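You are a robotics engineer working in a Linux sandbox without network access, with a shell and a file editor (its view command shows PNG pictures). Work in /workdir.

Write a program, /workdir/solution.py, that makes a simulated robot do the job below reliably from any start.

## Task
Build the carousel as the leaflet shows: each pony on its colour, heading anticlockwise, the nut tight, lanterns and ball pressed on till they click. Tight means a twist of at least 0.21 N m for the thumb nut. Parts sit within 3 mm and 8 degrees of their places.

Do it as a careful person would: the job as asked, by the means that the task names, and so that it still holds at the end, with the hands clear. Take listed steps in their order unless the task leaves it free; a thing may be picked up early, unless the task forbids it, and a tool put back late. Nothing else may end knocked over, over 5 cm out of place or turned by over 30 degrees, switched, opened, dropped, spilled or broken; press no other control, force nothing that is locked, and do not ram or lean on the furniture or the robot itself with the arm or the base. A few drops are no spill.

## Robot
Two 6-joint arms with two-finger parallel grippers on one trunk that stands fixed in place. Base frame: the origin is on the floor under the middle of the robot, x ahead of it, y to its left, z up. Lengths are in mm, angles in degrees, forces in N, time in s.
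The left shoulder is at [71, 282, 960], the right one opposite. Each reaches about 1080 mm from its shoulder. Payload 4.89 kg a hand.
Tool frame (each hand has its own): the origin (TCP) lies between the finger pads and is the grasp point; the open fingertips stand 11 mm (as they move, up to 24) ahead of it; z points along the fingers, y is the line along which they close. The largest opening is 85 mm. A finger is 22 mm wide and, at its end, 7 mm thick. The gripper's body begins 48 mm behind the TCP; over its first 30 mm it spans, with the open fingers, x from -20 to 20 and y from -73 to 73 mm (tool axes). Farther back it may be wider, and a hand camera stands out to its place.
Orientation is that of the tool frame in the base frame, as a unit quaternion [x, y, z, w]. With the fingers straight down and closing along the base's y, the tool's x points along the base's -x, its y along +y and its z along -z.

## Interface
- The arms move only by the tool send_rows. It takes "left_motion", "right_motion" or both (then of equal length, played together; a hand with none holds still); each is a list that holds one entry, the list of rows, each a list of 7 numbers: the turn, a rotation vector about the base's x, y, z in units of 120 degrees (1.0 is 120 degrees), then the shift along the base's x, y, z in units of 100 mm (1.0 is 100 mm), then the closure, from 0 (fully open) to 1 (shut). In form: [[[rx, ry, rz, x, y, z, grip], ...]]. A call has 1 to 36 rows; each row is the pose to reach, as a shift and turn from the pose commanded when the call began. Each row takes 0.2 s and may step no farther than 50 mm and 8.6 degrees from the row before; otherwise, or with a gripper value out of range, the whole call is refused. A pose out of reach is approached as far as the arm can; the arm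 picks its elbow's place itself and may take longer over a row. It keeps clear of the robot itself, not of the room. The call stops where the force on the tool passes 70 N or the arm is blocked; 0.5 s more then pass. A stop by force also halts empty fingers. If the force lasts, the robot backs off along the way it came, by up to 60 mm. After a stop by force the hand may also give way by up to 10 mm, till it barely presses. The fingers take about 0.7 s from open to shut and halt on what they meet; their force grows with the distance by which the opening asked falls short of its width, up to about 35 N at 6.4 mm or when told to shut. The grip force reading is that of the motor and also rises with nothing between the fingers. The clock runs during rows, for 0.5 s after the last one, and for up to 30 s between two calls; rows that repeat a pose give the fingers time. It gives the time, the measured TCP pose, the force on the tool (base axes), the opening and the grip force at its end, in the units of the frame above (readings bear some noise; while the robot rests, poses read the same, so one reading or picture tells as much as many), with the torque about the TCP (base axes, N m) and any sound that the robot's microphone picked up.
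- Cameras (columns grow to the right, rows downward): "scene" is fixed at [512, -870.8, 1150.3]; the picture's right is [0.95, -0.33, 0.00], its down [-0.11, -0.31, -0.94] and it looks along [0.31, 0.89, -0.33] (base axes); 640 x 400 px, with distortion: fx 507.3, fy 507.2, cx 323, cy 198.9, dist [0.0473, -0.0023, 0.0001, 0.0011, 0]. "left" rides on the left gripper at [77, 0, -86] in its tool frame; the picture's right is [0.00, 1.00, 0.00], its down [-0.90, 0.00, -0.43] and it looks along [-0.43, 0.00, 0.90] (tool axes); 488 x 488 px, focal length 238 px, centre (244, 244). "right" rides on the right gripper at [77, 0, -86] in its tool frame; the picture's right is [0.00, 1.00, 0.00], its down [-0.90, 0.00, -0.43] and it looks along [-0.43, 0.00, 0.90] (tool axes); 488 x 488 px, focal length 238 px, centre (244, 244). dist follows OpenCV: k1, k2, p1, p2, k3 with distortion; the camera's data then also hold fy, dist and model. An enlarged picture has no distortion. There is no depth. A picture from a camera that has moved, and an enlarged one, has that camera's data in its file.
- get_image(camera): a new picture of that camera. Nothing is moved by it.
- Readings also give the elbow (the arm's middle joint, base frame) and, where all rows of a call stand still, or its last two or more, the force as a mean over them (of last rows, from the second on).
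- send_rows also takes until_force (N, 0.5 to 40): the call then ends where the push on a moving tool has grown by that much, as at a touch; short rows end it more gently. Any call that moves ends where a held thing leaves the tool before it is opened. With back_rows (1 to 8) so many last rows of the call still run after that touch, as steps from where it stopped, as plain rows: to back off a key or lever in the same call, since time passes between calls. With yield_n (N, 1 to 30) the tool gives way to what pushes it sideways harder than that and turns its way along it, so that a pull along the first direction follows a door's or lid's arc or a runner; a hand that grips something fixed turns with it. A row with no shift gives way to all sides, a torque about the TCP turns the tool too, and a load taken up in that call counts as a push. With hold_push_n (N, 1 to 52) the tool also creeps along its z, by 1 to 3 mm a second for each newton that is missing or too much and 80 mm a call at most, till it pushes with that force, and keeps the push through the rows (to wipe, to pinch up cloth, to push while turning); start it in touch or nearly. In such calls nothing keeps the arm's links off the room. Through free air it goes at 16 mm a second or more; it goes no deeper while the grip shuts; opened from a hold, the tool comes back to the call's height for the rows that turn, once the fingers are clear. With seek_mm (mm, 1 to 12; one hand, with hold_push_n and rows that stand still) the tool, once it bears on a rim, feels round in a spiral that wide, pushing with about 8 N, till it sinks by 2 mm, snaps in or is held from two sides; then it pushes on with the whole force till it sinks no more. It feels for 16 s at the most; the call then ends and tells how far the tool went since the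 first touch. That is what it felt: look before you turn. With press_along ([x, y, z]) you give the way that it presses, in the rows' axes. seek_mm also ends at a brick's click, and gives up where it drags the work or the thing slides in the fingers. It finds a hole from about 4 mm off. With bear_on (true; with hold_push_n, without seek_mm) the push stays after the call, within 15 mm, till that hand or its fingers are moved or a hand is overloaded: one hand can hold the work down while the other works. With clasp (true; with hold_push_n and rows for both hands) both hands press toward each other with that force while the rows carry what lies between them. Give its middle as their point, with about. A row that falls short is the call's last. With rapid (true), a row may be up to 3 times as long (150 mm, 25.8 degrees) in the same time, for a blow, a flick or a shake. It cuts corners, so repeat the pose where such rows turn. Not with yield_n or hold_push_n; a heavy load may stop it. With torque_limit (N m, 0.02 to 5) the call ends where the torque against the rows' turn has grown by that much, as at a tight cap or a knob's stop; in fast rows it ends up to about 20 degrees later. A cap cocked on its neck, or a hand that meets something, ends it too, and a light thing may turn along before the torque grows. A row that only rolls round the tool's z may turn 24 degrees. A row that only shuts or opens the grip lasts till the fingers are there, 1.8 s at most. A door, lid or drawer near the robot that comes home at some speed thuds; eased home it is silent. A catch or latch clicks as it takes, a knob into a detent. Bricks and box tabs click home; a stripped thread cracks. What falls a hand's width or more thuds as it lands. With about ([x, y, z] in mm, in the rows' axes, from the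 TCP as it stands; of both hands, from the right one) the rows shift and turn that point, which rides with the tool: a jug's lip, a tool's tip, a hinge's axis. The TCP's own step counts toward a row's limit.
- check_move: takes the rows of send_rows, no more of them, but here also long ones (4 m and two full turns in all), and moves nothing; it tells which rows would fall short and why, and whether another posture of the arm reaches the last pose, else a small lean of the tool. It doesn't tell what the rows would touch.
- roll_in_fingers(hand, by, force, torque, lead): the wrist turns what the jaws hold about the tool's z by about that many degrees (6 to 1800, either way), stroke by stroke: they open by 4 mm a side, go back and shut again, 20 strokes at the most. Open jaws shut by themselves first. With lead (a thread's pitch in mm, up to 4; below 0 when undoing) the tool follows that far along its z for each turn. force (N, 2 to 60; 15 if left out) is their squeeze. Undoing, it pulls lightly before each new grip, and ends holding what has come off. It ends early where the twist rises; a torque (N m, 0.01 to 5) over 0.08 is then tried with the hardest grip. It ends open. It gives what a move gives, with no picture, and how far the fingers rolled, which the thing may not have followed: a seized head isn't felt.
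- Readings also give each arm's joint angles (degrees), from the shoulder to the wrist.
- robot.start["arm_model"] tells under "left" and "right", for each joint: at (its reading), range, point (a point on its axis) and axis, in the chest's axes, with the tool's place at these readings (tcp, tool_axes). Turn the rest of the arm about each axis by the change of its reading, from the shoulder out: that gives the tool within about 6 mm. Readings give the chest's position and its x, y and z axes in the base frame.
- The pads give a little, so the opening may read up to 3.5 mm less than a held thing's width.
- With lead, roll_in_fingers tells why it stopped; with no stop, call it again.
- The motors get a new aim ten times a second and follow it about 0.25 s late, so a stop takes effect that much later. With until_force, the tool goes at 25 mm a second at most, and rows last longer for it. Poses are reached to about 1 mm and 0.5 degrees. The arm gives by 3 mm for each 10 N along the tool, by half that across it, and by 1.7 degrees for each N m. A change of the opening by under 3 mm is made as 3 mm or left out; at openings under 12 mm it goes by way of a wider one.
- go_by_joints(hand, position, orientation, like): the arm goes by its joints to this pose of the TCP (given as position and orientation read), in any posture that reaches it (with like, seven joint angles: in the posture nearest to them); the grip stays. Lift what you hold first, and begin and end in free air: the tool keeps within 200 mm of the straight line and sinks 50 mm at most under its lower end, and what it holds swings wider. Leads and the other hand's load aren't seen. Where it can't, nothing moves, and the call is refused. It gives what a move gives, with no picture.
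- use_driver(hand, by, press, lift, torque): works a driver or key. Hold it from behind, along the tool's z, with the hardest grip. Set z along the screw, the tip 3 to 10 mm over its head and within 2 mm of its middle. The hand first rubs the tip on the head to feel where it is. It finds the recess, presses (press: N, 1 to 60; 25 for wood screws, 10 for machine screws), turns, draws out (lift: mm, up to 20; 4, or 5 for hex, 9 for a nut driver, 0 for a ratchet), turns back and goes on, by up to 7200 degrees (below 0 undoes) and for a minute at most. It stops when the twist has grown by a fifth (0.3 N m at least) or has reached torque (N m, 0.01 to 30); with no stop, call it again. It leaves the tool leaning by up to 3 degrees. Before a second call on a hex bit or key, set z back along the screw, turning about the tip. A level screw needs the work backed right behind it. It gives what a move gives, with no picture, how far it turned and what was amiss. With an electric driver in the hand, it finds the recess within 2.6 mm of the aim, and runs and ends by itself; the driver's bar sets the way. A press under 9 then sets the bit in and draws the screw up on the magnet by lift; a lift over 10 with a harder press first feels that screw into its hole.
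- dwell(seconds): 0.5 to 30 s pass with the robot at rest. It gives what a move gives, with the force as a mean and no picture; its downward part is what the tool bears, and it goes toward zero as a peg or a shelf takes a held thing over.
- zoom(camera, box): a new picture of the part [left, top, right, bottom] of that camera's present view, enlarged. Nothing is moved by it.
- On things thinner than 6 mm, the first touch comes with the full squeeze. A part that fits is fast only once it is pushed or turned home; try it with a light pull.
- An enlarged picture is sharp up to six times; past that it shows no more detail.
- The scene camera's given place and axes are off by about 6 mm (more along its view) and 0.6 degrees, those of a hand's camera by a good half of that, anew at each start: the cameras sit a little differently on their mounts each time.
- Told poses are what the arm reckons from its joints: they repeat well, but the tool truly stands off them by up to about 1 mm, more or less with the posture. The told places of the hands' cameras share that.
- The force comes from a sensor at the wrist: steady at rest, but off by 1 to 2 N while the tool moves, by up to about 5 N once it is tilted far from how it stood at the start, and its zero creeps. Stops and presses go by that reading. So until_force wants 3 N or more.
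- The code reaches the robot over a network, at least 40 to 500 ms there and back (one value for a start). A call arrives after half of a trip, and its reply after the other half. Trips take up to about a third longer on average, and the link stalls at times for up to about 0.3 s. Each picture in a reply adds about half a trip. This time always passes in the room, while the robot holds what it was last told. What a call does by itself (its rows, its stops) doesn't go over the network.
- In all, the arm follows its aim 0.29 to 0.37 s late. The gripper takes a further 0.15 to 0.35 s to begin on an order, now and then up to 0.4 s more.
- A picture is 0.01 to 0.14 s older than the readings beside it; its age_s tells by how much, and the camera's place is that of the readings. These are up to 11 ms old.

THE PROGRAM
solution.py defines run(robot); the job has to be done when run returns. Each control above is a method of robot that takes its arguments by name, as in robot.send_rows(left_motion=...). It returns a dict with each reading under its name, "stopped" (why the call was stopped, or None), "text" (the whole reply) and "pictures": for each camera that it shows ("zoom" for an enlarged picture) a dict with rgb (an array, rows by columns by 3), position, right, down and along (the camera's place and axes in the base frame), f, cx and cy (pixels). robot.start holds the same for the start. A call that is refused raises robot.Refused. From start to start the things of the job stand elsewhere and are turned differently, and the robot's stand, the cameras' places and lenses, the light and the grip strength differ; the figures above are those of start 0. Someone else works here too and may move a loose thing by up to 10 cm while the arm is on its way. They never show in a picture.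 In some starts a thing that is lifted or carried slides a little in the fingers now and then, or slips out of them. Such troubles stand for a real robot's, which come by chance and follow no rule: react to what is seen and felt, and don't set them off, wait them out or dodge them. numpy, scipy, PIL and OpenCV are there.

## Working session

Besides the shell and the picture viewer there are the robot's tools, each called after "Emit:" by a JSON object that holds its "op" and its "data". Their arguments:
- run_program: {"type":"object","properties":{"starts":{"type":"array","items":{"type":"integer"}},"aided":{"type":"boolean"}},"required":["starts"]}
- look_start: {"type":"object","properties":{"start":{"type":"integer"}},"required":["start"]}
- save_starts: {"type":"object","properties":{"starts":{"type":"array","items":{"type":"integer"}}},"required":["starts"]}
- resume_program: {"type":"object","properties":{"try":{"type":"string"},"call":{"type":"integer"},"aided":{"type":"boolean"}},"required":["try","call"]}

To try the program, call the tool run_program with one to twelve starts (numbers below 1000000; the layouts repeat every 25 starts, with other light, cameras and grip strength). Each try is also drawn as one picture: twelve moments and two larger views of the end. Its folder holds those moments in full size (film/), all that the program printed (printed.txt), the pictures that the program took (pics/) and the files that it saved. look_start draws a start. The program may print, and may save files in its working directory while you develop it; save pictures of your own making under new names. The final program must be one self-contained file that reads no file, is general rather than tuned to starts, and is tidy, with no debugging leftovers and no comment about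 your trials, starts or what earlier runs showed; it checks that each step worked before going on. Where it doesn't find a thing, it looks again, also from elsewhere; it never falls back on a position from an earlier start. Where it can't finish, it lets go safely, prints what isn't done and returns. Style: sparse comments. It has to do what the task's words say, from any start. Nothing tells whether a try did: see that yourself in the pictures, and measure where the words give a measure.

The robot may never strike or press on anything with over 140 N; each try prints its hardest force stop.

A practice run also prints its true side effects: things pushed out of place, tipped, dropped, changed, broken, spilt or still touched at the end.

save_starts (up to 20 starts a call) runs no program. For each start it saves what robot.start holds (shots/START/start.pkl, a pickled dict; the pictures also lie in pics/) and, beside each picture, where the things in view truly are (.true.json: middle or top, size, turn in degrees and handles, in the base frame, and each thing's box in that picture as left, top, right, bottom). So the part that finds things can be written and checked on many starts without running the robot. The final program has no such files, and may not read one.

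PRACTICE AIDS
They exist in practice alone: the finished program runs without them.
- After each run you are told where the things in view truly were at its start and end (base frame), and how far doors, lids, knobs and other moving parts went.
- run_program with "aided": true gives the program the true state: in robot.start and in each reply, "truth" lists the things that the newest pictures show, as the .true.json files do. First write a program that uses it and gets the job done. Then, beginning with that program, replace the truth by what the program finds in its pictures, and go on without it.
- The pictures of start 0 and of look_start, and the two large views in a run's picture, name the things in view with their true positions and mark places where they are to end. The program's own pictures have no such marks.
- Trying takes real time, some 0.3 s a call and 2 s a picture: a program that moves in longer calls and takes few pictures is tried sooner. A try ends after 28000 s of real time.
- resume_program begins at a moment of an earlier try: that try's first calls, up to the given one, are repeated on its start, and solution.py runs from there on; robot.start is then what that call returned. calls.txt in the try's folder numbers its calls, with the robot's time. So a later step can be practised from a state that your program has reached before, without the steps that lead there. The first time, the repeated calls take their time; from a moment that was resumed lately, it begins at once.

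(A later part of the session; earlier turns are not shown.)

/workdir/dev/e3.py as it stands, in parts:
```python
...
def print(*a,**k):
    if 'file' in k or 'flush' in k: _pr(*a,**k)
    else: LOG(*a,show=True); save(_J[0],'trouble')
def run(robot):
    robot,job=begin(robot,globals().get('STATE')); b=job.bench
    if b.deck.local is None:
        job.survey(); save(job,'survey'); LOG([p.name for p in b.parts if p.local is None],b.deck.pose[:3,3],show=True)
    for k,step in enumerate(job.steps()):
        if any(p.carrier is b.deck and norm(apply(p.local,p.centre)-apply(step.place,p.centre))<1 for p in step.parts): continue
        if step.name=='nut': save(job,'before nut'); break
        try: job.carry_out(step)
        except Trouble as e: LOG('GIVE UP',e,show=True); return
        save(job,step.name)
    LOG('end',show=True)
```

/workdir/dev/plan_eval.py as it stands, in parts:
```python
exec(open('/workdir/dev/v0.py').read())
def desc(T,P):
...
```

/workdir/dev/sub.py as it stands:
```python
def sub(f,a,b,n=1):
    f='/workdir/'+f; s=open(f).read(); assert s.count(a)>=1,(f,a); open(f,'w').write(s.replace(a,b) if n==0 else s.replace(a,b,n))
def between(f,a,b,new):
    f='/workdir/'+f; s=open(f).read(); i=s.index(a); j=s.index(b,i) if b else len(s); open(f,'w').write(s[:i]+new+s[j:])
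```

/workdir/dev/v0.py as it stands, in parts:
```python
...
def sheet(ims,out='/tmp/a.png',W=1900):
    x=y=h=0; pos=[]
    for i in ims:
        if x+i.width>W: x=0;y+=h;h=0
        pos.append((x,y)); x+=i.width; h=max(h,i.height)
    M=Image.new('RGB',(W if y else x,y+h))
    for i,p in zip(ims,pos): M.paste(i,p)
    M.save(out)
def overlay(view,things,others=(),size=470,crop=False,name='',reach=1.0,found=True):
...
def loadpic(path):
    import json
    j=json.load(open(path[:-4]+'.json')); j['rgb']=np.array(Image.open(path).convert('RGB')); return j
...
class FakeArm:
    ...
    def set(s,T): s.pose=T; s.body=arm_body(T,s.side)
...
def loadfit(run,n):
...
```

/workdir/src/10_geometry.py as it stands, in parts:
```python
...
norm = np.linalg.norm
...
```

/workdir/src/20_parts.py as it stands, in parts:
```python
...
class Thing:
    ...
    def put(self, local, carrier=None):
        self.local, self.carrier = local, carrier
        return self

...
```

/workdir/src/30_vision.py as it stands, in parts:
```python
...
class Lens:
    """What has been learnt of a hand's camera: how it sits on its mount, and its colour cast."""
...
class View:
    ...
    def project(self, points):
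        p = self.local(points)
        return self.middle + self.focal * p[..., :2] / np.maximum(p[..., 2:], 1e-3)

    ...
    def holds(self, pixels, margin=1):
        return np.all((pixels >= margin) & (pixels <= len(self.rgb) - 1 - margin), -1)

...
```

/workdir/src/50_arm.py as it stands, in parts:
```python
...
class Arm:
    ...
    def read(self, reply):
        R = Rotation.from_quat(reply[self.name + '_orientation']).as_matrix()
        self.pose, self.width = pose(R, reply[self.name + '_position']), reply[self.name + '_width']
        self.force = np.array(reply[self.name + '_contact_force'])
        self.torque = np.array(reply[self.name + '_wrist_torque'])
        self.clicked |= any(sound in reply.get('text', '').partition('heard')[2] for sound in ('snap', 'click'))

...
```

```bash
cd /workdir
awk -F'[][ ]' '$2>=250 && $2<=330' runs/019_start103/log.txt | cut -c1-210 | head -90
```

```text
[251 617]   l play 26  at [ 450.3  439.4 1069.6] err [ 0.3 -0.6 -0.4] f [ 0.1  0.8 -0.1] w 30.5 
[252 622]   r play 17  at [630.5  21.2 846.1] err [ 0.   0.3 -0.2] f [-1.1  0.2  0.6] w 30.5 
[253 622]  sighting lantern 0.72 (array([669.8,  58.9, 759.2]), array([-0.7, -0.7,  0. ]))
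[253 622]  fit look_again lantern 0.73 [ 0.5 -0.9 -0.9] [-1.2  1.4 -0.3]
[254 624]   r play 4  at [644.   34.  822.3] err [-0.1  0.5  0. ] f [-0.8  0.6  0.1] w 30.5 
[255 626]   r play 5  at [653.7  42.9 800.2] err [-0.2 -0.3 -0.1] f [-0.8  0.8  0. ] w 30.5 
[256 628]   r play 6 {'until_force': 5} at [663.4  51.7 779.9] err [ 0.4 -0.5 -0. ] f [ 0.4 -0.1 -0.2] w 30.5 
[257 630]   r play 4  at [663.5  51.8 779.9] err [0.1 0.1 0. ] f [0.3 0.2 0.2] w 15.6 
[258 632]   r play 5  at [663.5  51.8 794.3] err [0.  0.  0.4] f [ 0.3  0.  -0.1] w 15.6 
[259 632]  fit look_in_hand lantern 0.64 [-0.1  0.3 -0.6] [-0.   0.   0.4]
[259 632] PICK lantern right merit 2.25 open 30/16  ok True lean 56 tcp [-21.1  -1.4  27.6]
[261 641]   r play 28  at [ 818.5 -170.7  829.8] err [-0.1  0.6 -0.2] f [0.7 0.7 2.7] w 15.6 
[262 641]  fit look_in_hand lantern 0.42 [-0.6 -0.  -0.4] [-0.1  0.4 -0. ]
[262 641]  fit look_in_hand lantern 0.46 [ 0.3 -2.6 -2.6] [-8.  -2.7 -0.1]
[262 641]  fit look_in_hand lantern 0.47 [ 1.1 -5.5  2.1] [-9.2 -3.  -0.2]
[262 641]  fit look_in_hand lantern 0.36 [-0.7  0.9 -2.8] [-2.9 -1.3  0.1]
[262 641]  fit look_in_hand lantern 0.48 [ 0.6 -2.2 -0.9] [-6.6 -3.2  0.5]
[262 641]  fit look_in_hand lantern 0.35 [-1.8  4.1 -5.1] [-4.  -1.8  0.1]
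[262 641]  fit look_in_hand lantern 0.48 [-1.9  4.4 -2.8] [8.9 2.3 0.3]
[263 641]  fit fit_deck carousel 0.81 [-1.7  1.1 -0.3] [-0.1  0.1 -0.1]
[264 645]   r play 9  at [ 818.3 -173.7  824.6] err [ 0.2 -0.7  0.2] f [0.7 1.9 4.4] w 15.6 
[265 645]  fit look_in_hand lantern 0.34 [-0.1 -0.4  0.4] [-1.7 -0.2  0.1]
[265 645]  fit look_in_hand lantern 0.41 [-0.1 -1.5 -0.3] [-6.3 -1.1 -0.1]
[265 645]  fit look_in_hand lantern 0.42 [ 0.4 -4.7  2.6] [-10.6  -2.4   0.2]
[265 645]  fit look_in_hand lantern 0.40 [0.1 0.4 0. ] [ 0.4 -0.1 -0.1]
[265 645]  fit look_in_hand lantern 0.36 [ 0.1 -1.2  2.7] [-4.8 -1.2 -0. ]
[265 645]  fit look_in_hand lantern 0.36 [-0.7  1.7 -0.7] [-0.8  0.3  0.4]
[265 645]  fit look_in_hand lantern 0.32 [-1.8  2.  -1.3] [-1.   2.  -1.7]
[266 645]  fit fit_deck carousel 0.81 [-0.2  0.4 -0.1] [-0.1 -0.  -0. ]
[267 648]    !! right hand out of reach, approached as far as the arm can: row 2 (row 2: joint 3 at its end (1 is at the shoulder); short by 6.0 mm and 5.0 degrees)
[267 648]   r play 4  at [ 817.9 -174.8  815.7] err [-1.9  1.6  5.5] f [1.8 1.4 3.9] w 15.6 
[268 649]    !! right hand out of reach, approached as far as the arm can: row 1 (row 1: joint 3 at its end (1 is at the shoulder); short by 6.0 mm and 4.0 degrees)
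[268 649]   r play 3  at [ 816.9 -175.5  815.4] err [-2.9  0.9  5.2] f [2.5 2.5 4.5] w 15.6 
[269 657]    !! right hand out of reach, approached as far as the arm can: row 2 (row 2: joint 3 at its end (1 is at the shoulder); short by 0.0 mm and 0.0 degrees) / the right tool went since the first touch: 
[269 657]   r play 2 {'hold_push_n': 8, 'press_along': [0, 0, -1], 'seek_mm': 5} at [ 814.2 -174.1  792.4] err [ -2.7   1.4 -23. ] f [-8.5  3.  17.6] w 15.6 stopped in row 2 (right hand): it sank and bears agai
[270 659]    !! the right tool went since the first touch: [0.4, 0.0, -2.6] / hardest press of base, trunk or arm so far: 41 N / stops so far: 1, the hardest at 130 N
[270 659]   r play 2 {'hold_push_n': 8, 'press_along': [0, 0, -1], 'seek_mm': 5} at [ 815.6 -173.9  791.1] err [ 1.4  0.2 -1.3] f [-4.1  2.1 27.6] w 15.6 stopped in row 2 (right hand): the force on the tool pas
[271 660]    !! hardest press of base, trunk or arm so far: 41 N / stops so far: 1, the hardest at 130 N
[271 660]   r play 2 {'hold_push_n': 14, 'press_along': [0, 0, -1]} at [ 815.3 -174.8  791.3] err [-0.3 -0.9  0.2] f [-5.4  2.6 26.9] w 15.6 
[272 662]    !! hardest press of base, trunk or arm so far: 41 N / stops so far: 1, the hardest at 130 N
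[272 662]   r play 2 {'hold_push_n': 20, 'press_along': [0, 0, -1]} at [ 815.1 -174.6  791.7] err [-0.2  0.2  0.4] f [0.9 1.9 7.5] w 15.6 
[273 663]    !! hardest press of base, trunk or arm so far: 41 N / stops so far: 1, the hardest at 130 N
[273 663]   r play 2 {'hold_push_n': 27, 'press_along': [0, 0, -1]} at [ 815.  -174.4  791.3] err [-0.1  0.2 -0.4] f [ 5.1 -1.8 31.8] w 15.6 
[274 664]    !! hardest press of base, trunk or arm so far: 41 N / stops so far: 1, the hardest at 130 N
[274 664]   r play 2 {'hold_push_n': 34, 'press_along': [0, 0, -1]} at [ 815.6 -173.9  791.1] err [ 0.6  0.5 -0.2] f [ 5.9  4.4 40.9] w 15.6 
[274 664] lantern 4: the lantern does not click
[274 664] STATE trouble
[275 666]    !! hardest press of base, trunk or arm so far: 41 N / stops so far: 1, the hardest at 130 N
[275 666]   r play 3  at [ 816.2 -173.7  806.9] err [ 0.6  0.2 -0.6] f [1.4 1.4 4.2] w 15.6 
[276 668]    !! hardest press of base, trunk or arm so far: 41 N / stops so far: 1, the hardest at 130 N
[276 668]   r play 3  at [ 816.3 -173.8  808.9] err [ 0.1 -0.1  0.3] f [1.2 2.  3.6] w 15.6 
[277 669]    !! hardest press of base, trunk or arm so far: 41 N / stops so far: 1, the hardest at 130 N
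[277 669]   r play 3  at [ 816.3 -174.   809.8] err [ 0.  -0.2 -0.5] f [1.1 1.3 3.3] w 15.6 
[278 671]    !! hardest press of base, trunk or arm so far: 41 N / stops so far: 1, the hardest at 130 N
[278 671]   r play 3  at [ 816.3 -173.9  811.7] err [0.  0.1 0.6] f [0.6 1.3 3.1] w 15.6 
[279 673]    !! hardest press of base, trunk or arm so far: 41 N / stops so far: 1, the hardest at 130 N
[279 673]   r play 5  at [ 816.7 -173.8  825.5] err [ 0.4  0.1 -0.2] f [1.3 1.  3.1] w 15.6 
[280 678]    !! hardest press of base, trunk or arm so far: 41 N / stops so far: 1, the hardest at 130 N
[281 680]    !! hardest press of base, trunk or arm so far: 41 N / stops so far: 1, the hardest at 130 N
[281 680]   r play 23  at [ 449.9 -440.3 1070.1] err [-0.1 -0.3  0.1] f [-0.2  0.4 -0.8] w 15.6 
[282 683]    !! hardest press of base, trunk or arm so far: 41 N / stops so far: 1, the hardest at 130 N
[282 683]   l play 10  at [ 559.8  200.2 1089.9] err [-0.2  0.2 -0.1] f [-0.1  0.6 -1.3] w 30.5 
[286 683]  fit fit_deck carousel 0.80 [ 1.7 -0.2 -0.2] [-0.1  0.1  0.3]
[286 683]  fit fit_deck carousel 0.80 [-13.8   6.3  -0.3] [-0.1  0.1  0.3]
[287 688]    !! hardest press of base, trunk or arm so far: 41 N / stops so far: 1, the hardest at 130 N
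[287 688]   l play 9  at [ 736.4   70.  1010.8] err [-0.2  0.1 -0.5] f [-0.6  1.1  0.3] w 30.5 
[288 690]    !! hardest press of base, trunk or arm so far: 41 N / stops so far: 1, the hardest at 130 N
[288 690]   l play 4  at [ 736.4   70.  1010.8] err [0. 0. 0.] f [-0.5  1.   0.2] w 84.7 
[293 696]    !! hardest press of base, trunk or arm so far: 41 N / stops so far: 1, the hardest at 130 N
[293 696]   l play 11  at [ 717.2  359.7 1011.7] err [ 0.4 -0.2  0.4] f [ 0.2  0.5 -0.1] w 84.7 
[298 700]    !! hardest press of base, trunk or arm so far: 41 N / stops so far: 1, the hardest at 130 N
[298 700]   l play 8  at [ 866.9  269.5 1011.6] err [ 0.2 -0.3  0.3] f [-0.7  0.8  0.3] w 84.7 
[303 706]    !! hardest press of base, trunk or arm so far: 41 N / stops so far: 1, the hardest at 130 N
[303 706]   l play 15  at [ 449.7  439.8 1069.1] err [-0.3 -0.2 -0.9] f [0.2 1.2 0.1] w 84.7 
[304 710]    !! hardest press of base, trunk or arm so far: 41 N / stops so far: 1, the hardest at 130 N
[304 710]   r play 13  at [ 735.8 -189.9 1010.9] err [-0.6  0.2 -0.4] f [ 0.5 -0.2 -1. ] w 15.6 
[309 715]    !! hardest press of base, trunk or arm so far: 41 N / stops so far: 1, the hardest at 130 N
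[309 715]   r play 11  at [ 716.2 -479.7 1011.5] err [-0.1  0.4  0.2] f [-0.2  0.1 -0.9] w 15.1 
[314 720]    !! hardest press of base, trunk or arm so far: 41 N / stops so far: 1, the hardest at 130 N
[314 720]   r play 8  at [ 866.6 -390.1 1011.2] err [ 0.3  0.1 -0.1] f [-0.4  0.2 -0.6] w 15.1 
[319 734]    !! hardest press of base, trunk or arm so far: 41 N / stops so far: 1, the hardest at 130 N
[319 734]   r play 20  at [666.9  55.8 803.6] err [ 0.1 -0.2  0.1] f [-0.2 -0.7  0.4] w 15.1 
[320 734]  fit look_in_hand lantern 0.23 [-0.4  0.4  0.2] [-0.  -0.2 -0.1]
[320 734]  fit look_in_hand lantern 0.30 [-2.2  0.1  2.5] [0.1 2.4 0.1]
[320 734]  fit look_in_hand lantern 0.23 [-0.8 -0.5  7.6] [ 0.   1.4 -0.3]
[320 734]  fit look_in_hand lantern 0.36 [-0.7  0.1  3.2] [-0.   3.2  0.3]
[320 734]  fit look_in_hand lantern 0.27 [-5.2  0.2  1.7] [ 0.2  2.4 -0.1]
[320 734]  fit look_in_hand lantern 0.34 [2.  0.2 3.6] [-0.2 -1.  -0.3]
[320 734]  fit look_in_hand lantern 0.04 [-1.6  0.4 -0.6] [-0.3 -0.4  0.2]
[321 736]    !! hardest press of base, trunk or arm so far: 41 N / stops so far: 1, the hardest at 130 N
```

```bash
cd /workdir && for s in 102 103 104 108 110; do echo == $s; grep -E "pony" runs/019_start$s/log.txt | grep -vE "sighting" | awk '{ if ($4=="look_in_hand") {n++; if (n<=4) print "    "$0} else {if ($3=="PICK") {print $0} else if ($3=="STATE") {print $0, "looks", n; n=0} else if ($4=="look_again") {n=0; print $0} else print $0}}' | cut -c1-125 | head -${N:-34}; done 2>&1 | head -130
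```

```text
== 102
[411 1027]  fit look_again green pony 0.60 [-0.5  0.4  0.1] [0.1 0.1 0.4]
    [417 1036]  fit look_in_hand green pony 0.16 [-2.5  0.9  0.4] [-0.4  0.8 -0.4]
    [417 1036]  fit look_in_hand green pony 0.20 [-1.8  2.7 -2.3] [-0.7  0.5 -1.2]
    [417 1036]  fit look_in_hand green pony 0.16 [-1.1 -1.4  0.9] [-0.7 -1.7  1. ]
    [417 1036]  fit look_in_hand green pony 0.11 [1.4 0.7 0. ] [-1.8 -1.4 -1.7]
[417 1036] PICK green pony left merit 2.94 open 26/12  ok True lean -17 tcp [  4.4  -1.  112. ]
[431 1062]  fit sight_on_post green pony 0.08 [-2.5  0.3 -0.5] [0.1 1.8 0.4]
[431 1062] green pony: the green pony is not in its place
[470 1102]  fit sight_on_post green pony 0.07 [-0.3 -5.   0. ] [-3.3  0.9  0.6]
[470 1102]  fit sight_on_post green pony 0.34 [ 2.1 -2.1  2.3] [ 0.2 -0.9  1. ]
[470 1102]  fit sight_on_post green pony 0.08 [-0.4 -1.3  0.4] [-0.9  0.5 -0.2]
[470 1102]  fit sight_on_post green pony 0.07 [-0.3 -5.   0. ] [-3.3  0.9  0.6]
[474 1119]  fit look_again green pony 0.64 [-0.5  0.4  0.2] [-0.3 -0.2 -0.3]
    [480 1128]  fit look_in_hand green pony 0.40 [-1.5 -4.5  0.9] [-2.3  1.   0.8]
    [480 1128]  fit look_in_hand green pony 0.73 [-1.5 -7.5  1.3] [-4.9  1.   0.6]
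[480 1128] PICK green pony left merit 3.21 open 26/12  ok True lean -13 tcp [  1.7   1.8 111.1]
    [482 1130]  fit look_in_hand green pony 0.67 [-0.7 -0.8  0.1] [-0.6  0.5  0.1]
    [489 1138]  fit look_in_hand green pony 0.71 [-1.4 -1.2  0.7] [-0.8  0.6 -0.2]
[498 1152]  fit sight_on_post green pony 0.58 [-0.5  0.6  1.6] [-0.2 -0.5 -0.2]
[498 1152] STATE green pony looks 5
[501 1159]  fit look_again yellow pony 0.80 [1.1 0.3 0.5] [ 0.   0.2 -0.5]
    [507 1169]  fit look_in_hand yellow pony 0.77 [-0.3  0.2 -0.4] [ 0.2  0.3 -0.2]
[507 1169] PICK yellow pony left merit 3.31 open 26/12  ok True lean -7 tcp [ -1.3   1.1 112. ]
    [510 1182]  fit look_in_hand yellow pony 0.81 [ 0.7  1.8 -0.1] [0.2 0.1 0.1]
[517 1193]  fit sight_on_post yellow pony 0.78 [ 0.5 -0.5 -1.2] [-0.2 -0.2 -0.1]
[517 1193] STATE yellow pony looks 2
[519 1199]  fit look_again orange pony 0.72 [-0.1  0.  -0.2] [ 0.3 -0.   0. ]
    [525 1209]  fit look_in_hand orange pony 0.73 [ 0.2 -0.7 -0.2] [-0.5 -0.5  0.4]
[525 1209] PICK orange pony left merit 3.43 open 26/12  ok True lean 1 tcp [  0.2   0.9 113.2]
    [528 1217]  fit look_in_hand orange pony 0.69 [-0.5  0.8  0.3] [ 0.1 -0.1  0.2]
[535 1229]  fit sight_on_post orange pony 0.57 [-0.8 -2.3 -0.5] [-2.   1.   0.1]
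[535 1229] STATE orange pony looks 2
[537 1232]  fit look_again blue pony 0.78 [0.3 0.6 0.3] [-0.   0.1  0.4]
    [543 1242]  fit look_in_hand blue pony 0.77 [-0.3 -0.2 -0.6] [-0.8  0.5 -0.1]
== 103
[458 1058]  fit look_again green pony 0.68 [-0.4 -0.7  0.2] [0.1 0.2 0.1]
    [464 1069]  fit look_in_hand green pony 0.74 [0.2 0.1 0.1] [ 0.5 -0.1 -0. ]
[464 1069] PICK green pony left merit 3.31 open 26/12 STAGE ok True lean -15 tcp [ -1.7  -3.6 111.6]
    [467 1077]  fit look_in_hand green pony 0.72 [-0.1 -0.3 -0.1] [ 0.  -0.1  0.1]
[475 1098]  fit look_again green pony 0.60 [-1.5 -0.3 -1. ] [-0.3 -0.2  0.2]
    [481 1109]  fit look_in_hand green pony 0.68 [0.  0.3 0.2] [ 0.2  0.1 -0.4]
[481 1109] PICK green pony right merit 3.31 open 26/12  ok True lean -7 tcp [ -1.5   1.5 112.4]
    [484 1119]  fit look_in_hand green pony 0.54 [-0.3  0.4 -0.2] [0.  0.  0.2]
[491 1132]  fit sight_on_post green pony 0.45 [ 0.6  0.4 -2.5] [-0.  -0.3 -0.2]
[491 1132] STATE green pony looks 2
[495 1144]  fit look_again orange pony 0.69 [ 0.2 -0.7  0.8] [-0.3 -0.2  0.2]
    [501 1155]  fit look_in_hand orange pony 0.72 [ 0.7 -0.5  0.5] [ 0.2 -0.3 -0.3]
[501 1155] PICK orange pony left merit 3.37 open 26/12  ok True lean -14 tcp [  0.6  -2.7 111.3]
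    [504 1164]  fit look_in_hand orange pony 0.76 [-0.1 -4.1  0.8] [-2.2  0.2  1.4]
    [510 1174]  fit look_in_hand orange pony 0.77 [ 0.   0.4 -0.4] [0.5 0.  0.3]
    [514 1179]  fit look_in_hand orange pony 0.77 [-0.   0.  -0.1] [ 0.1 -0.   0.2]
[583 1269] orange pony: the orange pony does not go on
[640 1354]  fit sight_on_post orange pony 0.61 [0.2 0.6 2.3] [-0.3  0.1 -0. ]
[640 1354] STATE orange pony looks 24
[645 1369]  fit look_again yellow pony 0.83 [-1.3 -0.5 -0.5] [-0.1 -0.5 -1.3]
    [651 1380]  fit look_in_hand yellow pony 0.81 [ 0.3  0.2 -0.8] [ 0.2 -0.1  0. ]
[651 1380] PICK yellow pony right merit 3.30 open 26/12  ok True lean -28 tcp [ -2.   -6.7 110.8]
    [654 1389]  fit look_in_hand yellow pony 0.73 [-0.7  0.1  0.1] [-0.1  0.   0. ]
    [660 1397]  fit look_in_hand yellow pony 0.73 [ 0.7  0.  -0. ] [-0.3 -0.1 -0.1]
    [664 1403]  fit look_in_hand yellow pony 0.73 [-0.6  0.4  0.3] [ 0.2  0.2 -0.1]
[733 1501] yellow pony: the yellow pony does not go on
[783 1576]  fit sight_on_post yellow pony 0.81 [-0.4 -0.3 -0.1] [ 0.2  0.3 -0.3]
[783 1576] STATE yellow pony looks 22
[788 1590]  fit look_again purple pony 0.70 [-0.1 -0.6  0.6] [-0.3  0.2 -0.3]
    [794 1601]  fit look_in_hand purple pony 0.68 [ 0.6 -0.6 -0.5] [ 0.1 -0.   0.6]
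[794 1601] PICK purple pony left merit 3.44 open 26/12  ok True lean -0 tcp [ -0.6  -0.7 112.9]
    [796 1606]  fit look_in_hand purple pony 0.67 [ 0.3 -0.2 -0. ] [-0.   0.2  0.2]
[803 1619]  fit sight_on_post purple pony 0.59 [ 0.7 -1.   1.5] [-1.1 -0.8 -0. ]
[803 1619] STATE purple pony looks 2
== 104
[337 851]  fit look_again green pony 0.66 [0.4 0.1 0.1] [-0.1 -0.  -0.6]
    [343 862]  fit look_in_hand green pony 0.72 [ 0.9 -0.   0.7] [ 0.4 -0.7  0.1]
[343 862] PICK green pony left merit 2.97 open 26/12 STAGE ok True lean -15 tcp [ -3.5  -2.3 110.3]
    [346 873]  fit look_in_hand green pony 0.61 [-0.8  0.1 -0.1] [-0.1 -0.  -0.1]
[354 895]  fit look_again green pony 0.71 [ 0.7  0.7 -0.1] [-0.2 -0.4  0.9]
    [360 907]  fit look_in_hand green pony 0.69 [-0.1 -0.3 -0.3] [-0.5 -0.  -0.1]
[360 907] PICK green pony right merit 2.97 open 26/12  ok True lean -35 tcp [ -7.9   1.4 110.5]
    [363 915]  fit look_in_hand green pony 0.57 [ 0.2  0.3 -0.2] [-0.1  0.1 -0.1]
[370 929]  fit sight_on_post green pony 0.57 [ 0.8  0.9 -0.8] [ 0.4 -0.5 -0.4]
[370 929] STATE green pony looks 2
[374 941]  fit look_again yellow pony 0.80 [0.2 0.2 0.6] [-0.6 -0.1  0.1]
    [380 953]  fit look_in_hand yellow pony 0.80 [ 0.5 -0.2  0.4] [ 0.1 -0.5 -0.3]
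[380 953] PICK yellow pony left merit 2.92 open 26/12  ok True lean -35 tcp [ -8.6   2.7 109.4]
    [383 964]  fit look_in_hand yellow pony 0.82 [-0.6  0.1 -0.3] [ 0.1 -0.1 -0.2]
[391 979]  fit sight_on_post yellow pony 0.77 [-0.2 -0.1  0.1] [ 0.1 -0.2 -1. ]
[391 979] STATE yellow pony looks 2
[393 985]  fit look_again orange pony 0.74 [0.1 0.4 0.3] [-0.1 -0.2  0.1]
    [399 997]  fit look_in_hand orange pony 0.77 [ 0.6 -0.   0.7] [ 0.1 -0.4  0.2]
[399 997] PICK orange pony left merit 3.34 open 26/12  ok True lean -21 tcp [  3.2  -3.2 110.7]
[401 1004] orange pony: stopped in row 18 (left hand): the held thing left the tool; the commanded pose is now the measured o
[440 1054]  fit sight_on_post orange pony 0.04 [3.1 2.9 3.7] [ 1.9 -2.3  1.6]
[440 1054]  fit sight_on_post orange pony 0.03 [0.8 1.6 0.6] [ 0.4 -1.   0.1]
[440 1054]  fit sight_on_post orange pony 0.06 [-0.9  0.6 -1.7] [ 1.4 -0.  -0.5]
[472 1109] orange pony: the orange pony was not found
[509 1158]  fit sight_on_post orange pony 0.04 [2.6 1.8 3.9] [ 1.  -2.   1.5]
[509 1158]  fit sight_on_post orange pony 0.03 [0.3 2.  1.4] [ 1.5 -0.8 -0.4]
[509 1158]  fit sight_on_post orange pony 0.06 [-1.3  0.5 -1.5] [1.5 0.1 1.9]
[541 1212] orange pony: the orange pony was not found
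[578 1261]  fit sight_on_post orange pony 0.04 [3.3 3.  2.8] [ 1.9 -1.5 -0.3]
[578 1261]  fit sight_on_post orange pony 0.07 [2.2 4.6 0.7] [ 4.3 -2.8  1.9]
[578 1261]  fit sight_on_post orange pony 0.06 [-0.6  1.  -1.7] [ 1.2 -0.4  1.3]
[610 1316] orange pony: the orange pony was not found
[647 1365]  fit sight_on_post orange pony 0.05 [3.9 3.  2.9] [ 1.5 -3.2  0.3]
[647 1365]  fit sight_on_post orange pony 0.06 [3.  4.1 0.8] [ 2.3 -2.1  1.5]
== 108
[296 750]  fit look_again green pony 0.57 [-0.5  0.6 -0.2] [-0.3  0.4  0.8]
    [303 763]  fit look_in_hand green pony 0.05 [-0.3  0.4  0.1] [ 0.2 -0.1  0.1]
    [303 763]  fit look_in_hand green pony 0.10 [-0.9  1.5 -2.6] [ 0.4 -0.8  0.4]
    [303 763]  fit look_in_hand green pony 0.12 [-0.1 -3.   0.5] [-3.9  0.3  0.8]
    [303 763]  fit look_in_hand green pony 0.09 [ 2.2  6.6 -3. ] [ 5.2 -3.8  0.2]
[303 763] PICK green pony left merit 2.96 open 26/12  ok True lean -17 tcp [  4.1  -0.7 111.5]
[385 900] green pony: the green pony does not go on
[506 1083] green pony: the green pony does not go on
[626 1260] green pony: the green pony does not go on
[629 1269] green pony: stopped in row 20 (left hand): the held thing left the tool; the commanded pose is now the measured on
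[667 1311]  fit sight_on_post green pony 0.03 [ 1.4 -2.5  1.3] [-1.7 -1.3  0.1]
[667 1311]  fit sight_on_post green pony 0.01 [-0.7  0.2 -0.5] [ 0.1  0.4 -0.1]
[667 1311]  fit sight_on_post green pony 0.01 [ 0.1 -0.4 -0.3] [-0.3 -0.1 -0.1]
[699 1360] green pony: the green pony was not found
[736 1403]  fit sight_on_post green pony 0.03 [ 0.5 -2.3  1.4] [-1.7 -0.4  0.2]
[736 1403]  fit sight_on_post green pony 0.01 [-0.9 -0.9 -0.3] [-0.6  0.5 -0. ]
[736 1403]  fit sight_on_post green pony 0.01 [ 1.  -1.9 -0.2] [-1.3 -0.7 -0. ]
[768 1452] green pony: the green pony was not found
[768 1452] GIVE UP the green pony could not be put on
== 110
[293 650]  fit look_again blue pony 0.76 [0.3 0.4 0.3] [0.2 0.3 0.6]
    [299 660]  fit look_in_hand blue pony 0.78 [ 0.6  0.  -0.7] [-0.5  0.1  0. ]
[299 660] PICK blue pony left merit 3.41 open 26/12 STAGE ok True lean 1 tcp [  0.9  -1.1 112.5]
    [302 672]  fit look_in_hand blue pony 0.74 [ 0.7  1.  -0. ] [0.1 0.1 0. ]
```

```bash
cd /workdir && cat > /tmp/t.py <<'E'
exec(open('/workdir/dev/v0.py').read())
ims=[]
for run,ns in ('019_start102',[411,417,431,480]),('019_start108',[296,303]),('019_start103',[504,510,654,660]):
    for n in ns:
        v,th,others,T0,b=loadfit(run,n)
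        if n in (417,303): th.put(T0)
        ims.append(overlay(v,[th],others,size=380,name=f'{run[-3:]} {n} {th.name}'))
sheet(ims)
E
OMP_NUM_THREADS=1 python3 /tmp/t.py; awk -F'[][ ]' '$2>=411 && $2<=431' runs/019_start102/log.txt | grep -v look_in_hand | cut -c1-150; awk -F'[][ ]' '$2>=501 && $2<=522' runs/019_start103/log.txt | cut -c1-150;  awk -F'[][ ]' '$2>=635 && $2<=640' runs/019_start103/log.txt | grep -v hardest| cut -c1-150
```

```text
[411 1027]  sighting green pony 0.00 False
[411 1027]  fit look_again green pony 0.60 [-0.5  0.4  0.1] [0.1 0.1 0.4]
[412 1028]   l play 4  at [891.8 218.2 909.6] err [ 0.2 -0.2 -0.2] f [-0.6 -0.9  0.6] w 26.5 
[413 1030]   l play 5  at [893.  226.9 884.5] err [ 0.2  0.8 -0.5] f [-0.4  0.1  0.9] w 26.5 
[414 1032]   l play 6 {'until_force': 5} at [893.8 232.7 862.6] err [-0.2 -0.4  0.5] f [-0.4 -0.7  0.5] w 26.5 
[415 1034]   l play 4  at [893.9 232.6 862.6] err [ 0.1 -0.1  0. ] f [-0.3 -1.3  0.8] w 12.4 
[416 1036]   l play 6  at [893.9 232.6 886.8] err [0.  0.  0.2] f [-0.4 -0.7 -1. ] w 12.1 
[417 1036] PICK green pony left merit 2.94 open 26/12  ok True lean -17 tcp [  4.4  -1.  112. ]
[419 1046]   l play 35  at [880.5  46.4 914.7] err [ 0. -0. -0.] f [-0.7 -0.5 -0.4] w 12.1 
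[421 1046]  fit fit_deck carousel 0.77 [ 0.5 -0.3 -0.1] [ 0.1  0.2 -0.1]
[422 1048]   l play 3  at [880.5  46.6 903.1] err [-0.5  0.6  0.4] f [-1.2 -0.8 -0.1] w 12.1 
[423 1049]   l play 3  at [881.2  45.5 900.9] err [ 0.2 -0.5 -0.8] f [-1.8  0.1  0.2] w 12.1 
[424 1051]   l play 14 {'until_force': 3} at [881.2  45.5 900. ] err [ 0.2 -0.5 14.3] f [-1.1  0.   1.2] w 12.1 stopped in row 5 (left hand): the forc
[425 1052]   l play 3  at [880.9  45.4 902.8] err [-0.3 -0.1  0.1] f [-1.9 -0.4 -0.4] w 12.1 
[427 1054]   l play 3  at [882.6  46.1 901.7] err [-0.2  0.1 -0. ] f [-1.  -0.4 -0.8] w 12.1 
[428 1058]   l play 15 {'until_force': 3} at [883.2  46.1 889.4] err [0.4 0.1 3.7] f [-0.5 -1.2  0.6] w 12.1 stopped in row 14 (left hand): the force 
[429 1060]   l play 4  at [883.2  46.1 889.4] err [0. 0. 0.] f [-0.4 -1.6  0.3] w 25.6 
[430 1062]   l play 8  at [887.3  69.8 965.7] err [ 0.2  0.4 -0.1] f [-0.7 -0.4 -0.5] w 25.6 
[431 1062]  fit sight_on_post green pony 0.08 [-2.5  0.3 -0.5] [0.1 1.8 0.4]
[431 1062] green pony: the green pony is not in its place
[431 1062] STATE trouble
[501 1155]  fit look_in_hand orange pony 0.72 [ 0.7 -0.5  0.5] [ 0.2 -0.3 -0.3]
[501 1155] PICK orange pony left merit 3.37 open 26/12  ok True lean -14 tcp [  0.6  -2.7 111.3]
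[502 1161]    !! hardest press of base, trunk or arm so far: 41 N / stops so far: 1, the hardest at 130 N
[503 1164]    !! hardest press of base, trunk or arm so far: 41 N / stops so far: 1, the hardest at 130 N
[503 1164]   l play 32  at [842.8  -0.4 914.7] err [ 0.2 -0.1  0. ] f [-0.7  1.5 -0.4] w 11.5 
[504 1164]  fit look_in_hand orange pony 0.76 [-0.1 -4.1  0.8] [-2.2  0.2  1.4]
[505 1164]  fit fit_deck carousel 0.79 [0.2 0.5 0.7] [0.1 0.1 0.3]
[506 1167]    !! hardest press of base, trunk or arm so far: 41 N / stops so far: 1, the hardest at 130 N
[506 1167]   l play 4  at [842.4   0.2 902.1] err [ 0.1  0.1 -0. ] f [-0.8  1.5  0. ] w 11.5 
[507 1168]    !! hardest press of base, trunk or arm so far: 41 N / stops so far: 1, the hardest at 130 N
[507 1168]   l play 3  at [842.5  -0.2 901. ] err [ 0.2 -0.3 -0.1] f [-0.7  1.6 -0.1] w 11.5 
[508 1172]    !! hardest press of base, trunk or arm so far: 41 N / stops so far: 1, the hardest at 130 N
[508 1172]   l play 15 {'until_force': 3} at [842.4   0.1 890.7] err [ 0.1 -0.   5.6] f [-0.5  1.8 -0.2] w 11.5 stopped in row 13 (left hand): the for
[509 1174]    !! hardest press of base, trunk or arm so far: 41 N / stops so far: 1, the hardest at 130 N
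[509 1174]   l play 3  at [842.1   0.1 901.4] err [-0.3  0.  -0.7] f [-0.6  1.4 -1.2] w 11.5 
[510 1174]  fit look_in_hand orange pony 0.77 [ 0.   0.4 -0.4] [0.5 0.  0.3]
[511 1176]    !! hardest press of base, trunk or arm so far: 41 N / stops so far: 1, the hardest at 130 N
[511 1176]   l play 3  at [843.8   1.1 902.3] err [-0.2  0.3  0.8] f [-0.1  1.2 -0.7] w 11.5 
[512 1177]    !! hardest press of base, trunk or arm so far: 41 N / stops so far: 1, the hardest at 130 N
[512 1177]   l play 16 {'until_force': 3} at [844.    1.1 901.7] err [-0.   0.3 16.2] f [-0.9  1.2  0.5] w 11.5 stopped in row 4 (left hand): the forc
[513 1179]    !! hardest press of base, trunk or arm so far: 41 N / stops so far: 1, the hardest at 130 N
[513 1179]   l play 3  at [843.9   1.2 902.5] err [-0.1  0.1  0.1] f [-0.7  0.9 -0.6] w 11.5 
[514 1179]  fit look_in_hand orange pony 0.77 [-0.   0.  -0.1] [ 0.1 -0.   0.2]
[515 1181]    !! hardest press of base, trunk or arm so far: 41 N / stops so far: 1, the hardest at 130 N
[515 1181]   l play 3  at [843.2   1.9 901.6] err [-0.  -0.5  0.1] f [-0.9  1.4 -0.3] w 11.5 
[516 1182]    !! hardest press of base, trunk or arm so far: 41 N / stops so far: 1, the hardest at 130 N
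[516 1182]   l play 15 {'until_force': 3} at [843.1   1.9 901.2] err [-0.1 -0.5 15.7] f [-0.5  1.4 -0.7] w 11.5 stopped in row 4 (left hand): the forc
[517 1184]    !! hardest press of base, trunk or arm so far: 41 N / stops so far: 1, the hardest at 130 N
[517 1184]   l play 3  at [843.    1.7 902.3] err [-0.1 -0.2 -0.2] f [-0.3  1.4 -0.7] w 11.5 
[518 1184]  fit look_in_hand orange pony 0.77 [-0.3 -0.2 -0.4] [-0.3  0.4  0. ]
[519 1186]    !! hardest press of base, trunk or arm so far: 41 N / stops so far: 1, the hardest at 130 N
[519 1186]   l play 3  at [840.7   1.8 902. ] err [-0.2 -0.2  0.1] f [-0.7  1.  -0.7] w 11.5 
[520 1188]    !! hardest press of base, trunk or arm so far: 41 N / stops so far: 1, the hardest at 130 N
[520 1188]   l play 15 {'until_force': 3} at [840.7   1.8 901.6] err [-0.2 -0.2 15.7] f [-0.8  0.9 -0.2] w 11.5 stopped in row 4 (left hand): the forc
[521 1189]    !! hardest press of base, trunk or arm so far: 41 N / stops so far: 1, the hardest at 130 N
[521 1189]   l play 3  at [840.7   1.8 902.5] err [ 0.   0.  -0.4] f [-0.6  0.9 -0.6] w 11.5 
[522 1189]  fit look_in_hand orange pony 0.77 [-0.1 -0.3  0.3] [ 0.1  0.1 -0. ]
[635 1344]  fit look_in_hand orange pony 0.77 [-0.9  0.1 -0.2] [0.2 0.5 0. ]
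[636 1346]   l play 3  at [843.3   0.9 903.4] err [-0.1 -0.7  0.1] f [-0.8  1.1 -0.1] w 11.5 
[637 1350]   l play 15 {'until_force': 3} at [843.5   1.2 892.6] err [ 0.1 -0.4  5.3] f [-1.1  0.7  0.5] w 11.5 stopped in row 13 (left hand): the for
[638 1352]   l play 4  at [843.5   1.1 892.6] err [ 0.  -0.1  0. ] f [-0.3  1.  -0.2] w 26.4 
[639 1354]   l play 8  at [843.5  16.4 971. ] err [ 0.2  0.9 -0.3] f [-0.5  0.8 -0.6] w 26.4 
[640 1354]  fit sight_on_post orange pony 0.61 [0.2 0.6 2.3] [-0.3  0.1 -0. ]
[640 1354] STATE orange pony
```

View /tmp/a.png

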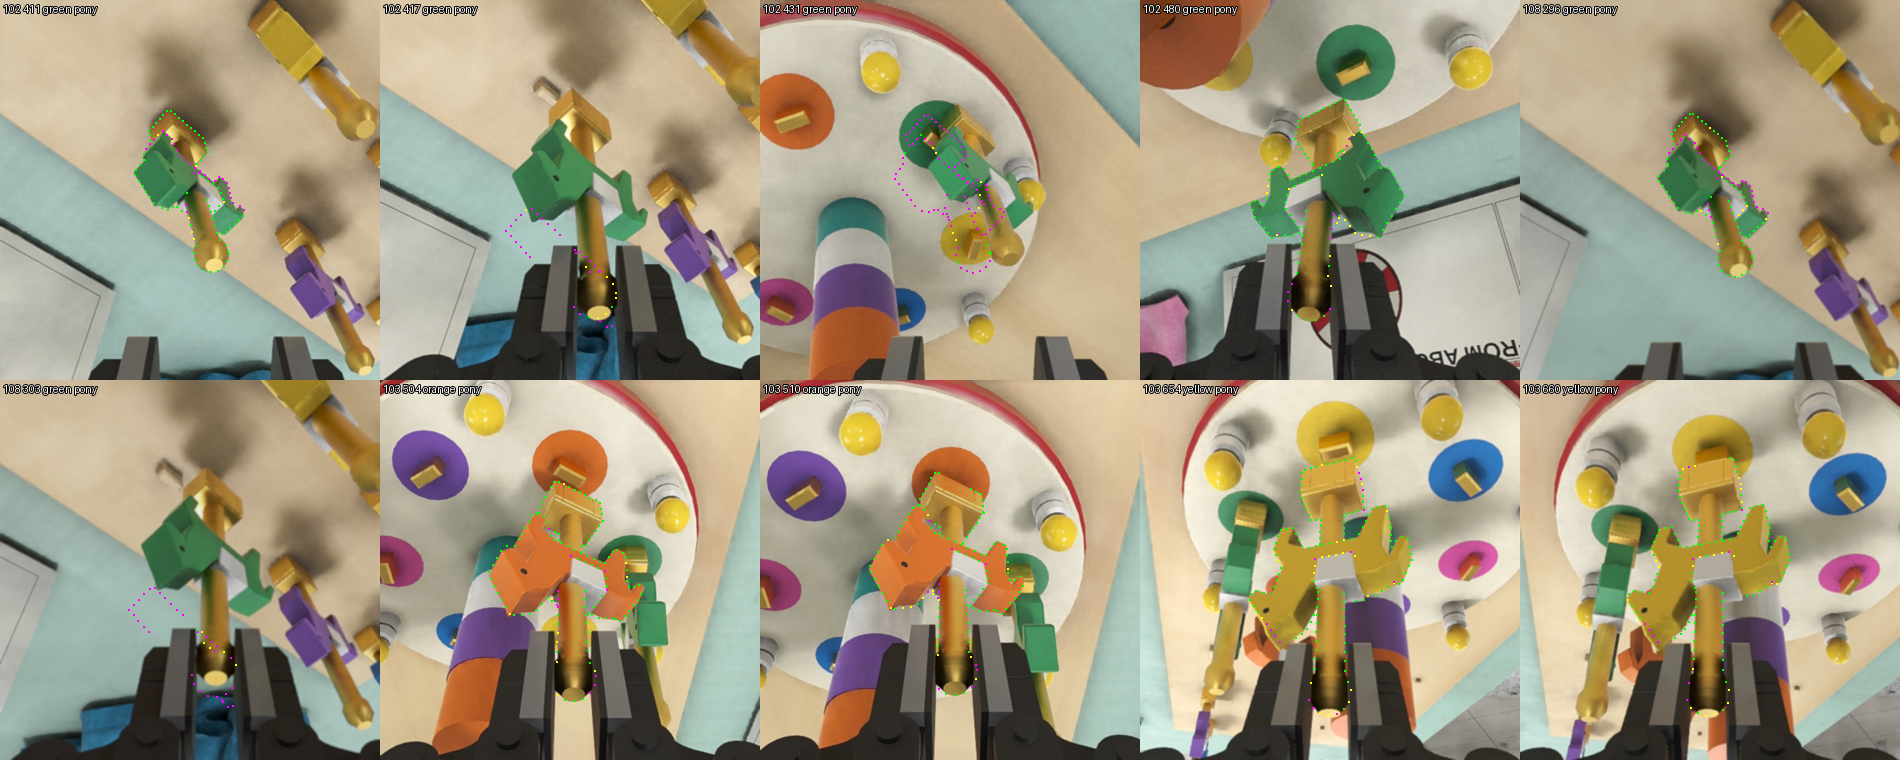

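```bash
cd /workdir && cat > dev/slides.py <<'E'
import re,sys,glob
for d in sys.argv[1:]:
    L=open(d+'/log.txt').read().split('\n'); out=[]; seen=set(); last=''
    for l in L:
        m=re.match(r'\[(\d+) \d+\]  fit look_in_hand (.*?) (\d\.\d\d) \[(.*?)\] \[(.*?)\]',l)
        if m and m[1] not in seen:
            seen.add(m[1]); p=[float(x) for x in m[4].split()]; r=[float(x) for x in m[5].split()]; n=sum(x*x for x in p)**.5; a=sum(x*x for x in r)**.5
            if n>2.5 or a>2.5 or float(m[3])<0.4: out.append(f'{m[1]}:{m[2][:6]} s{m[3]} d{n:.1f} a{a:.0f}')
    print(d[-8:],len(seen),'|'.join(out[:22]))
E
python3 dev/slides.py runs/018_* runs/019_start{102,103,104,110}; awk -F'[][ ]' '$2>=397 && $2<=403' runs/019_start104/log.txt | cut -c1-250; ls runs/019_start104/pics | tail -3; cat > /tmp/t.py <<'E'
exec(open('/workdir/dev/v0.py').read())
ims=[]
for run,P in ('019_start104',[837,184,775]),('019_start108',[621,192,767]):
    fs=sorted(glob.glob(f'/workdir/runs/{run}/pics/*.png'),key=lambda f:int(f.split('/')[-1].split('_')[0]))[-48:]; c=[]
    for f in fs:
        p=loadpic(f); v=View(p,Lens(),85); px=v.project(np.array(P,float))
        if v.holds(px,40): c.append((norm(v.eye-P),f,px,p))
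    for d,f,px,p in sorted(c,key=lambda x:x[0])[:4]:
        ims.append(Image.fromarray(p['rgb']).crop((px[0]-110,px[1]-110,px[0]+110,px[1]+110)).resize((470,470),Image.BICUBIC))
sheet(ims)
E
OMP_NUM_THREADS=1 python3 /tmp/t.py
```

```text
8_start1 26 79:teal d s0.38 d0.6 a1|143:orange s0.28 d1.1 a3|215:lanter s0.00 d0.0 a0|250:lanter s0.16 d0.3 a0
start104 1 
start106 28 76:teal d s0.38 d0.6 a0|200:lanter s0.28 d1.4 a2|203:lanter s0.36 d0.5 a1|256:lanter s0.27 d0.4 a1|259:lanter s0.39 d0.5 a1|280:lanter s0.35 d1.0 a0
start109 14 
start102 49 84:teal d s0.39 d0.5 a0|290:lanter s0.00 d0.0 a0|314:lanter s0.39 d0.7 a1|328:lanter s0.00 d0.0 a0|363:lanter s0.00 d0.0 a0|417:green  s0.16 d2.7 a1|420:green  s0.13 d1.6 a2|426:green  s0.14 d2.4 a2|480:green  s0.40 d4.8 a3
start103 93 189:lanter s0.60 d1.3 a3|192:lanter s0.34 d1.8 a3|242:lanter s0.36 d0.9 a1|265:lanter s0.34 d0.6 a2|320:lanter s0.23 d0.6 a0|373:lanter s0.00 d0.0 a0|393:lanter s0.28 d1.0 a1|409:lanter s0.00 d0.0 a0|428:lanter s0.61 d1.2 a4|504:orange s0.76 d4.2 a3|625:orange s0.72 d4.2 a3|850:canopy s0.87 d3.8 a3
start104 29 303:lanter s0.26 d0.6 a1|306:lanter s0.41 d1.1 a3
start110 52 125:purple s0.88 d0.3 a3|245:lanter s0.35 d0.3 a0|278:lanter s0.27 d0.5 a0|333:lanter s0.31 d1.7 a1|363:green  s0.09 d0.2 a0|366:green  s0.12 d1.8 a2|437:green  s0.28 d4.5 a3|439:green  s0.27 d3.0 a2|445:green  s0.30 d4.4 a3|449:green  s0.35 d2.5 a2|483:yellow s0.72 d6.6 a5
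[397 995]   l play 4  at [876.3 371.7 862.2] err [-0.1  0.2  0.2] f [ 0.8 -1.1  2.1] w 11.5 
[398 997]   l play 6  at [876.4 371.6 886. ] err [ 0.1 -0.1 -0.2] f [ 0.7 -0.6  1.1] w 11.5 
[399 997]  fit look_in_hand orange pony 0.77 [ 0.6 -0.   0.7] [ 0.1 -0.4  0.2]
[399 997] PICK orange pony left merit 3.34 open 26/12  ok True lean -21 tcp [  3.2  -3.2 110.7]
[400 1003]   l play 31  at [852.3 143.1 949.1] err [-39.9  92.1  35.3] f [ 1.3 -0.7  0.6] w 0.0 stopped in row 18 (left hand): the held thing left the tool; the commanded pose is now the
[401 1004]   l play 2  at [852.6 143.2 948.8] err [ 0.3  0.1 -0.3] f [ 1.2 -0.7  0.5] w 0.0 
[401 1004] orange pony: stopped in row 18 (left hand): the held thing left the tool; the commanded pose is now the measured one
[401 1004] STATE trouble
[402 1006]   l play 6  at [853.  142.9 973.1] err [ 0.4 -0.3  0.3] f [ 0.9 -0.5  0.4] w 0.0 
[403 1010]   l play 12  at [ 558.9  199.7 1089.6] err [-1.1 -0.3 -0.4] f [ 1.2 -1.3  1.2] w 0.0 
807_zoom.png
808_zoom.json
808_zoom.png
```

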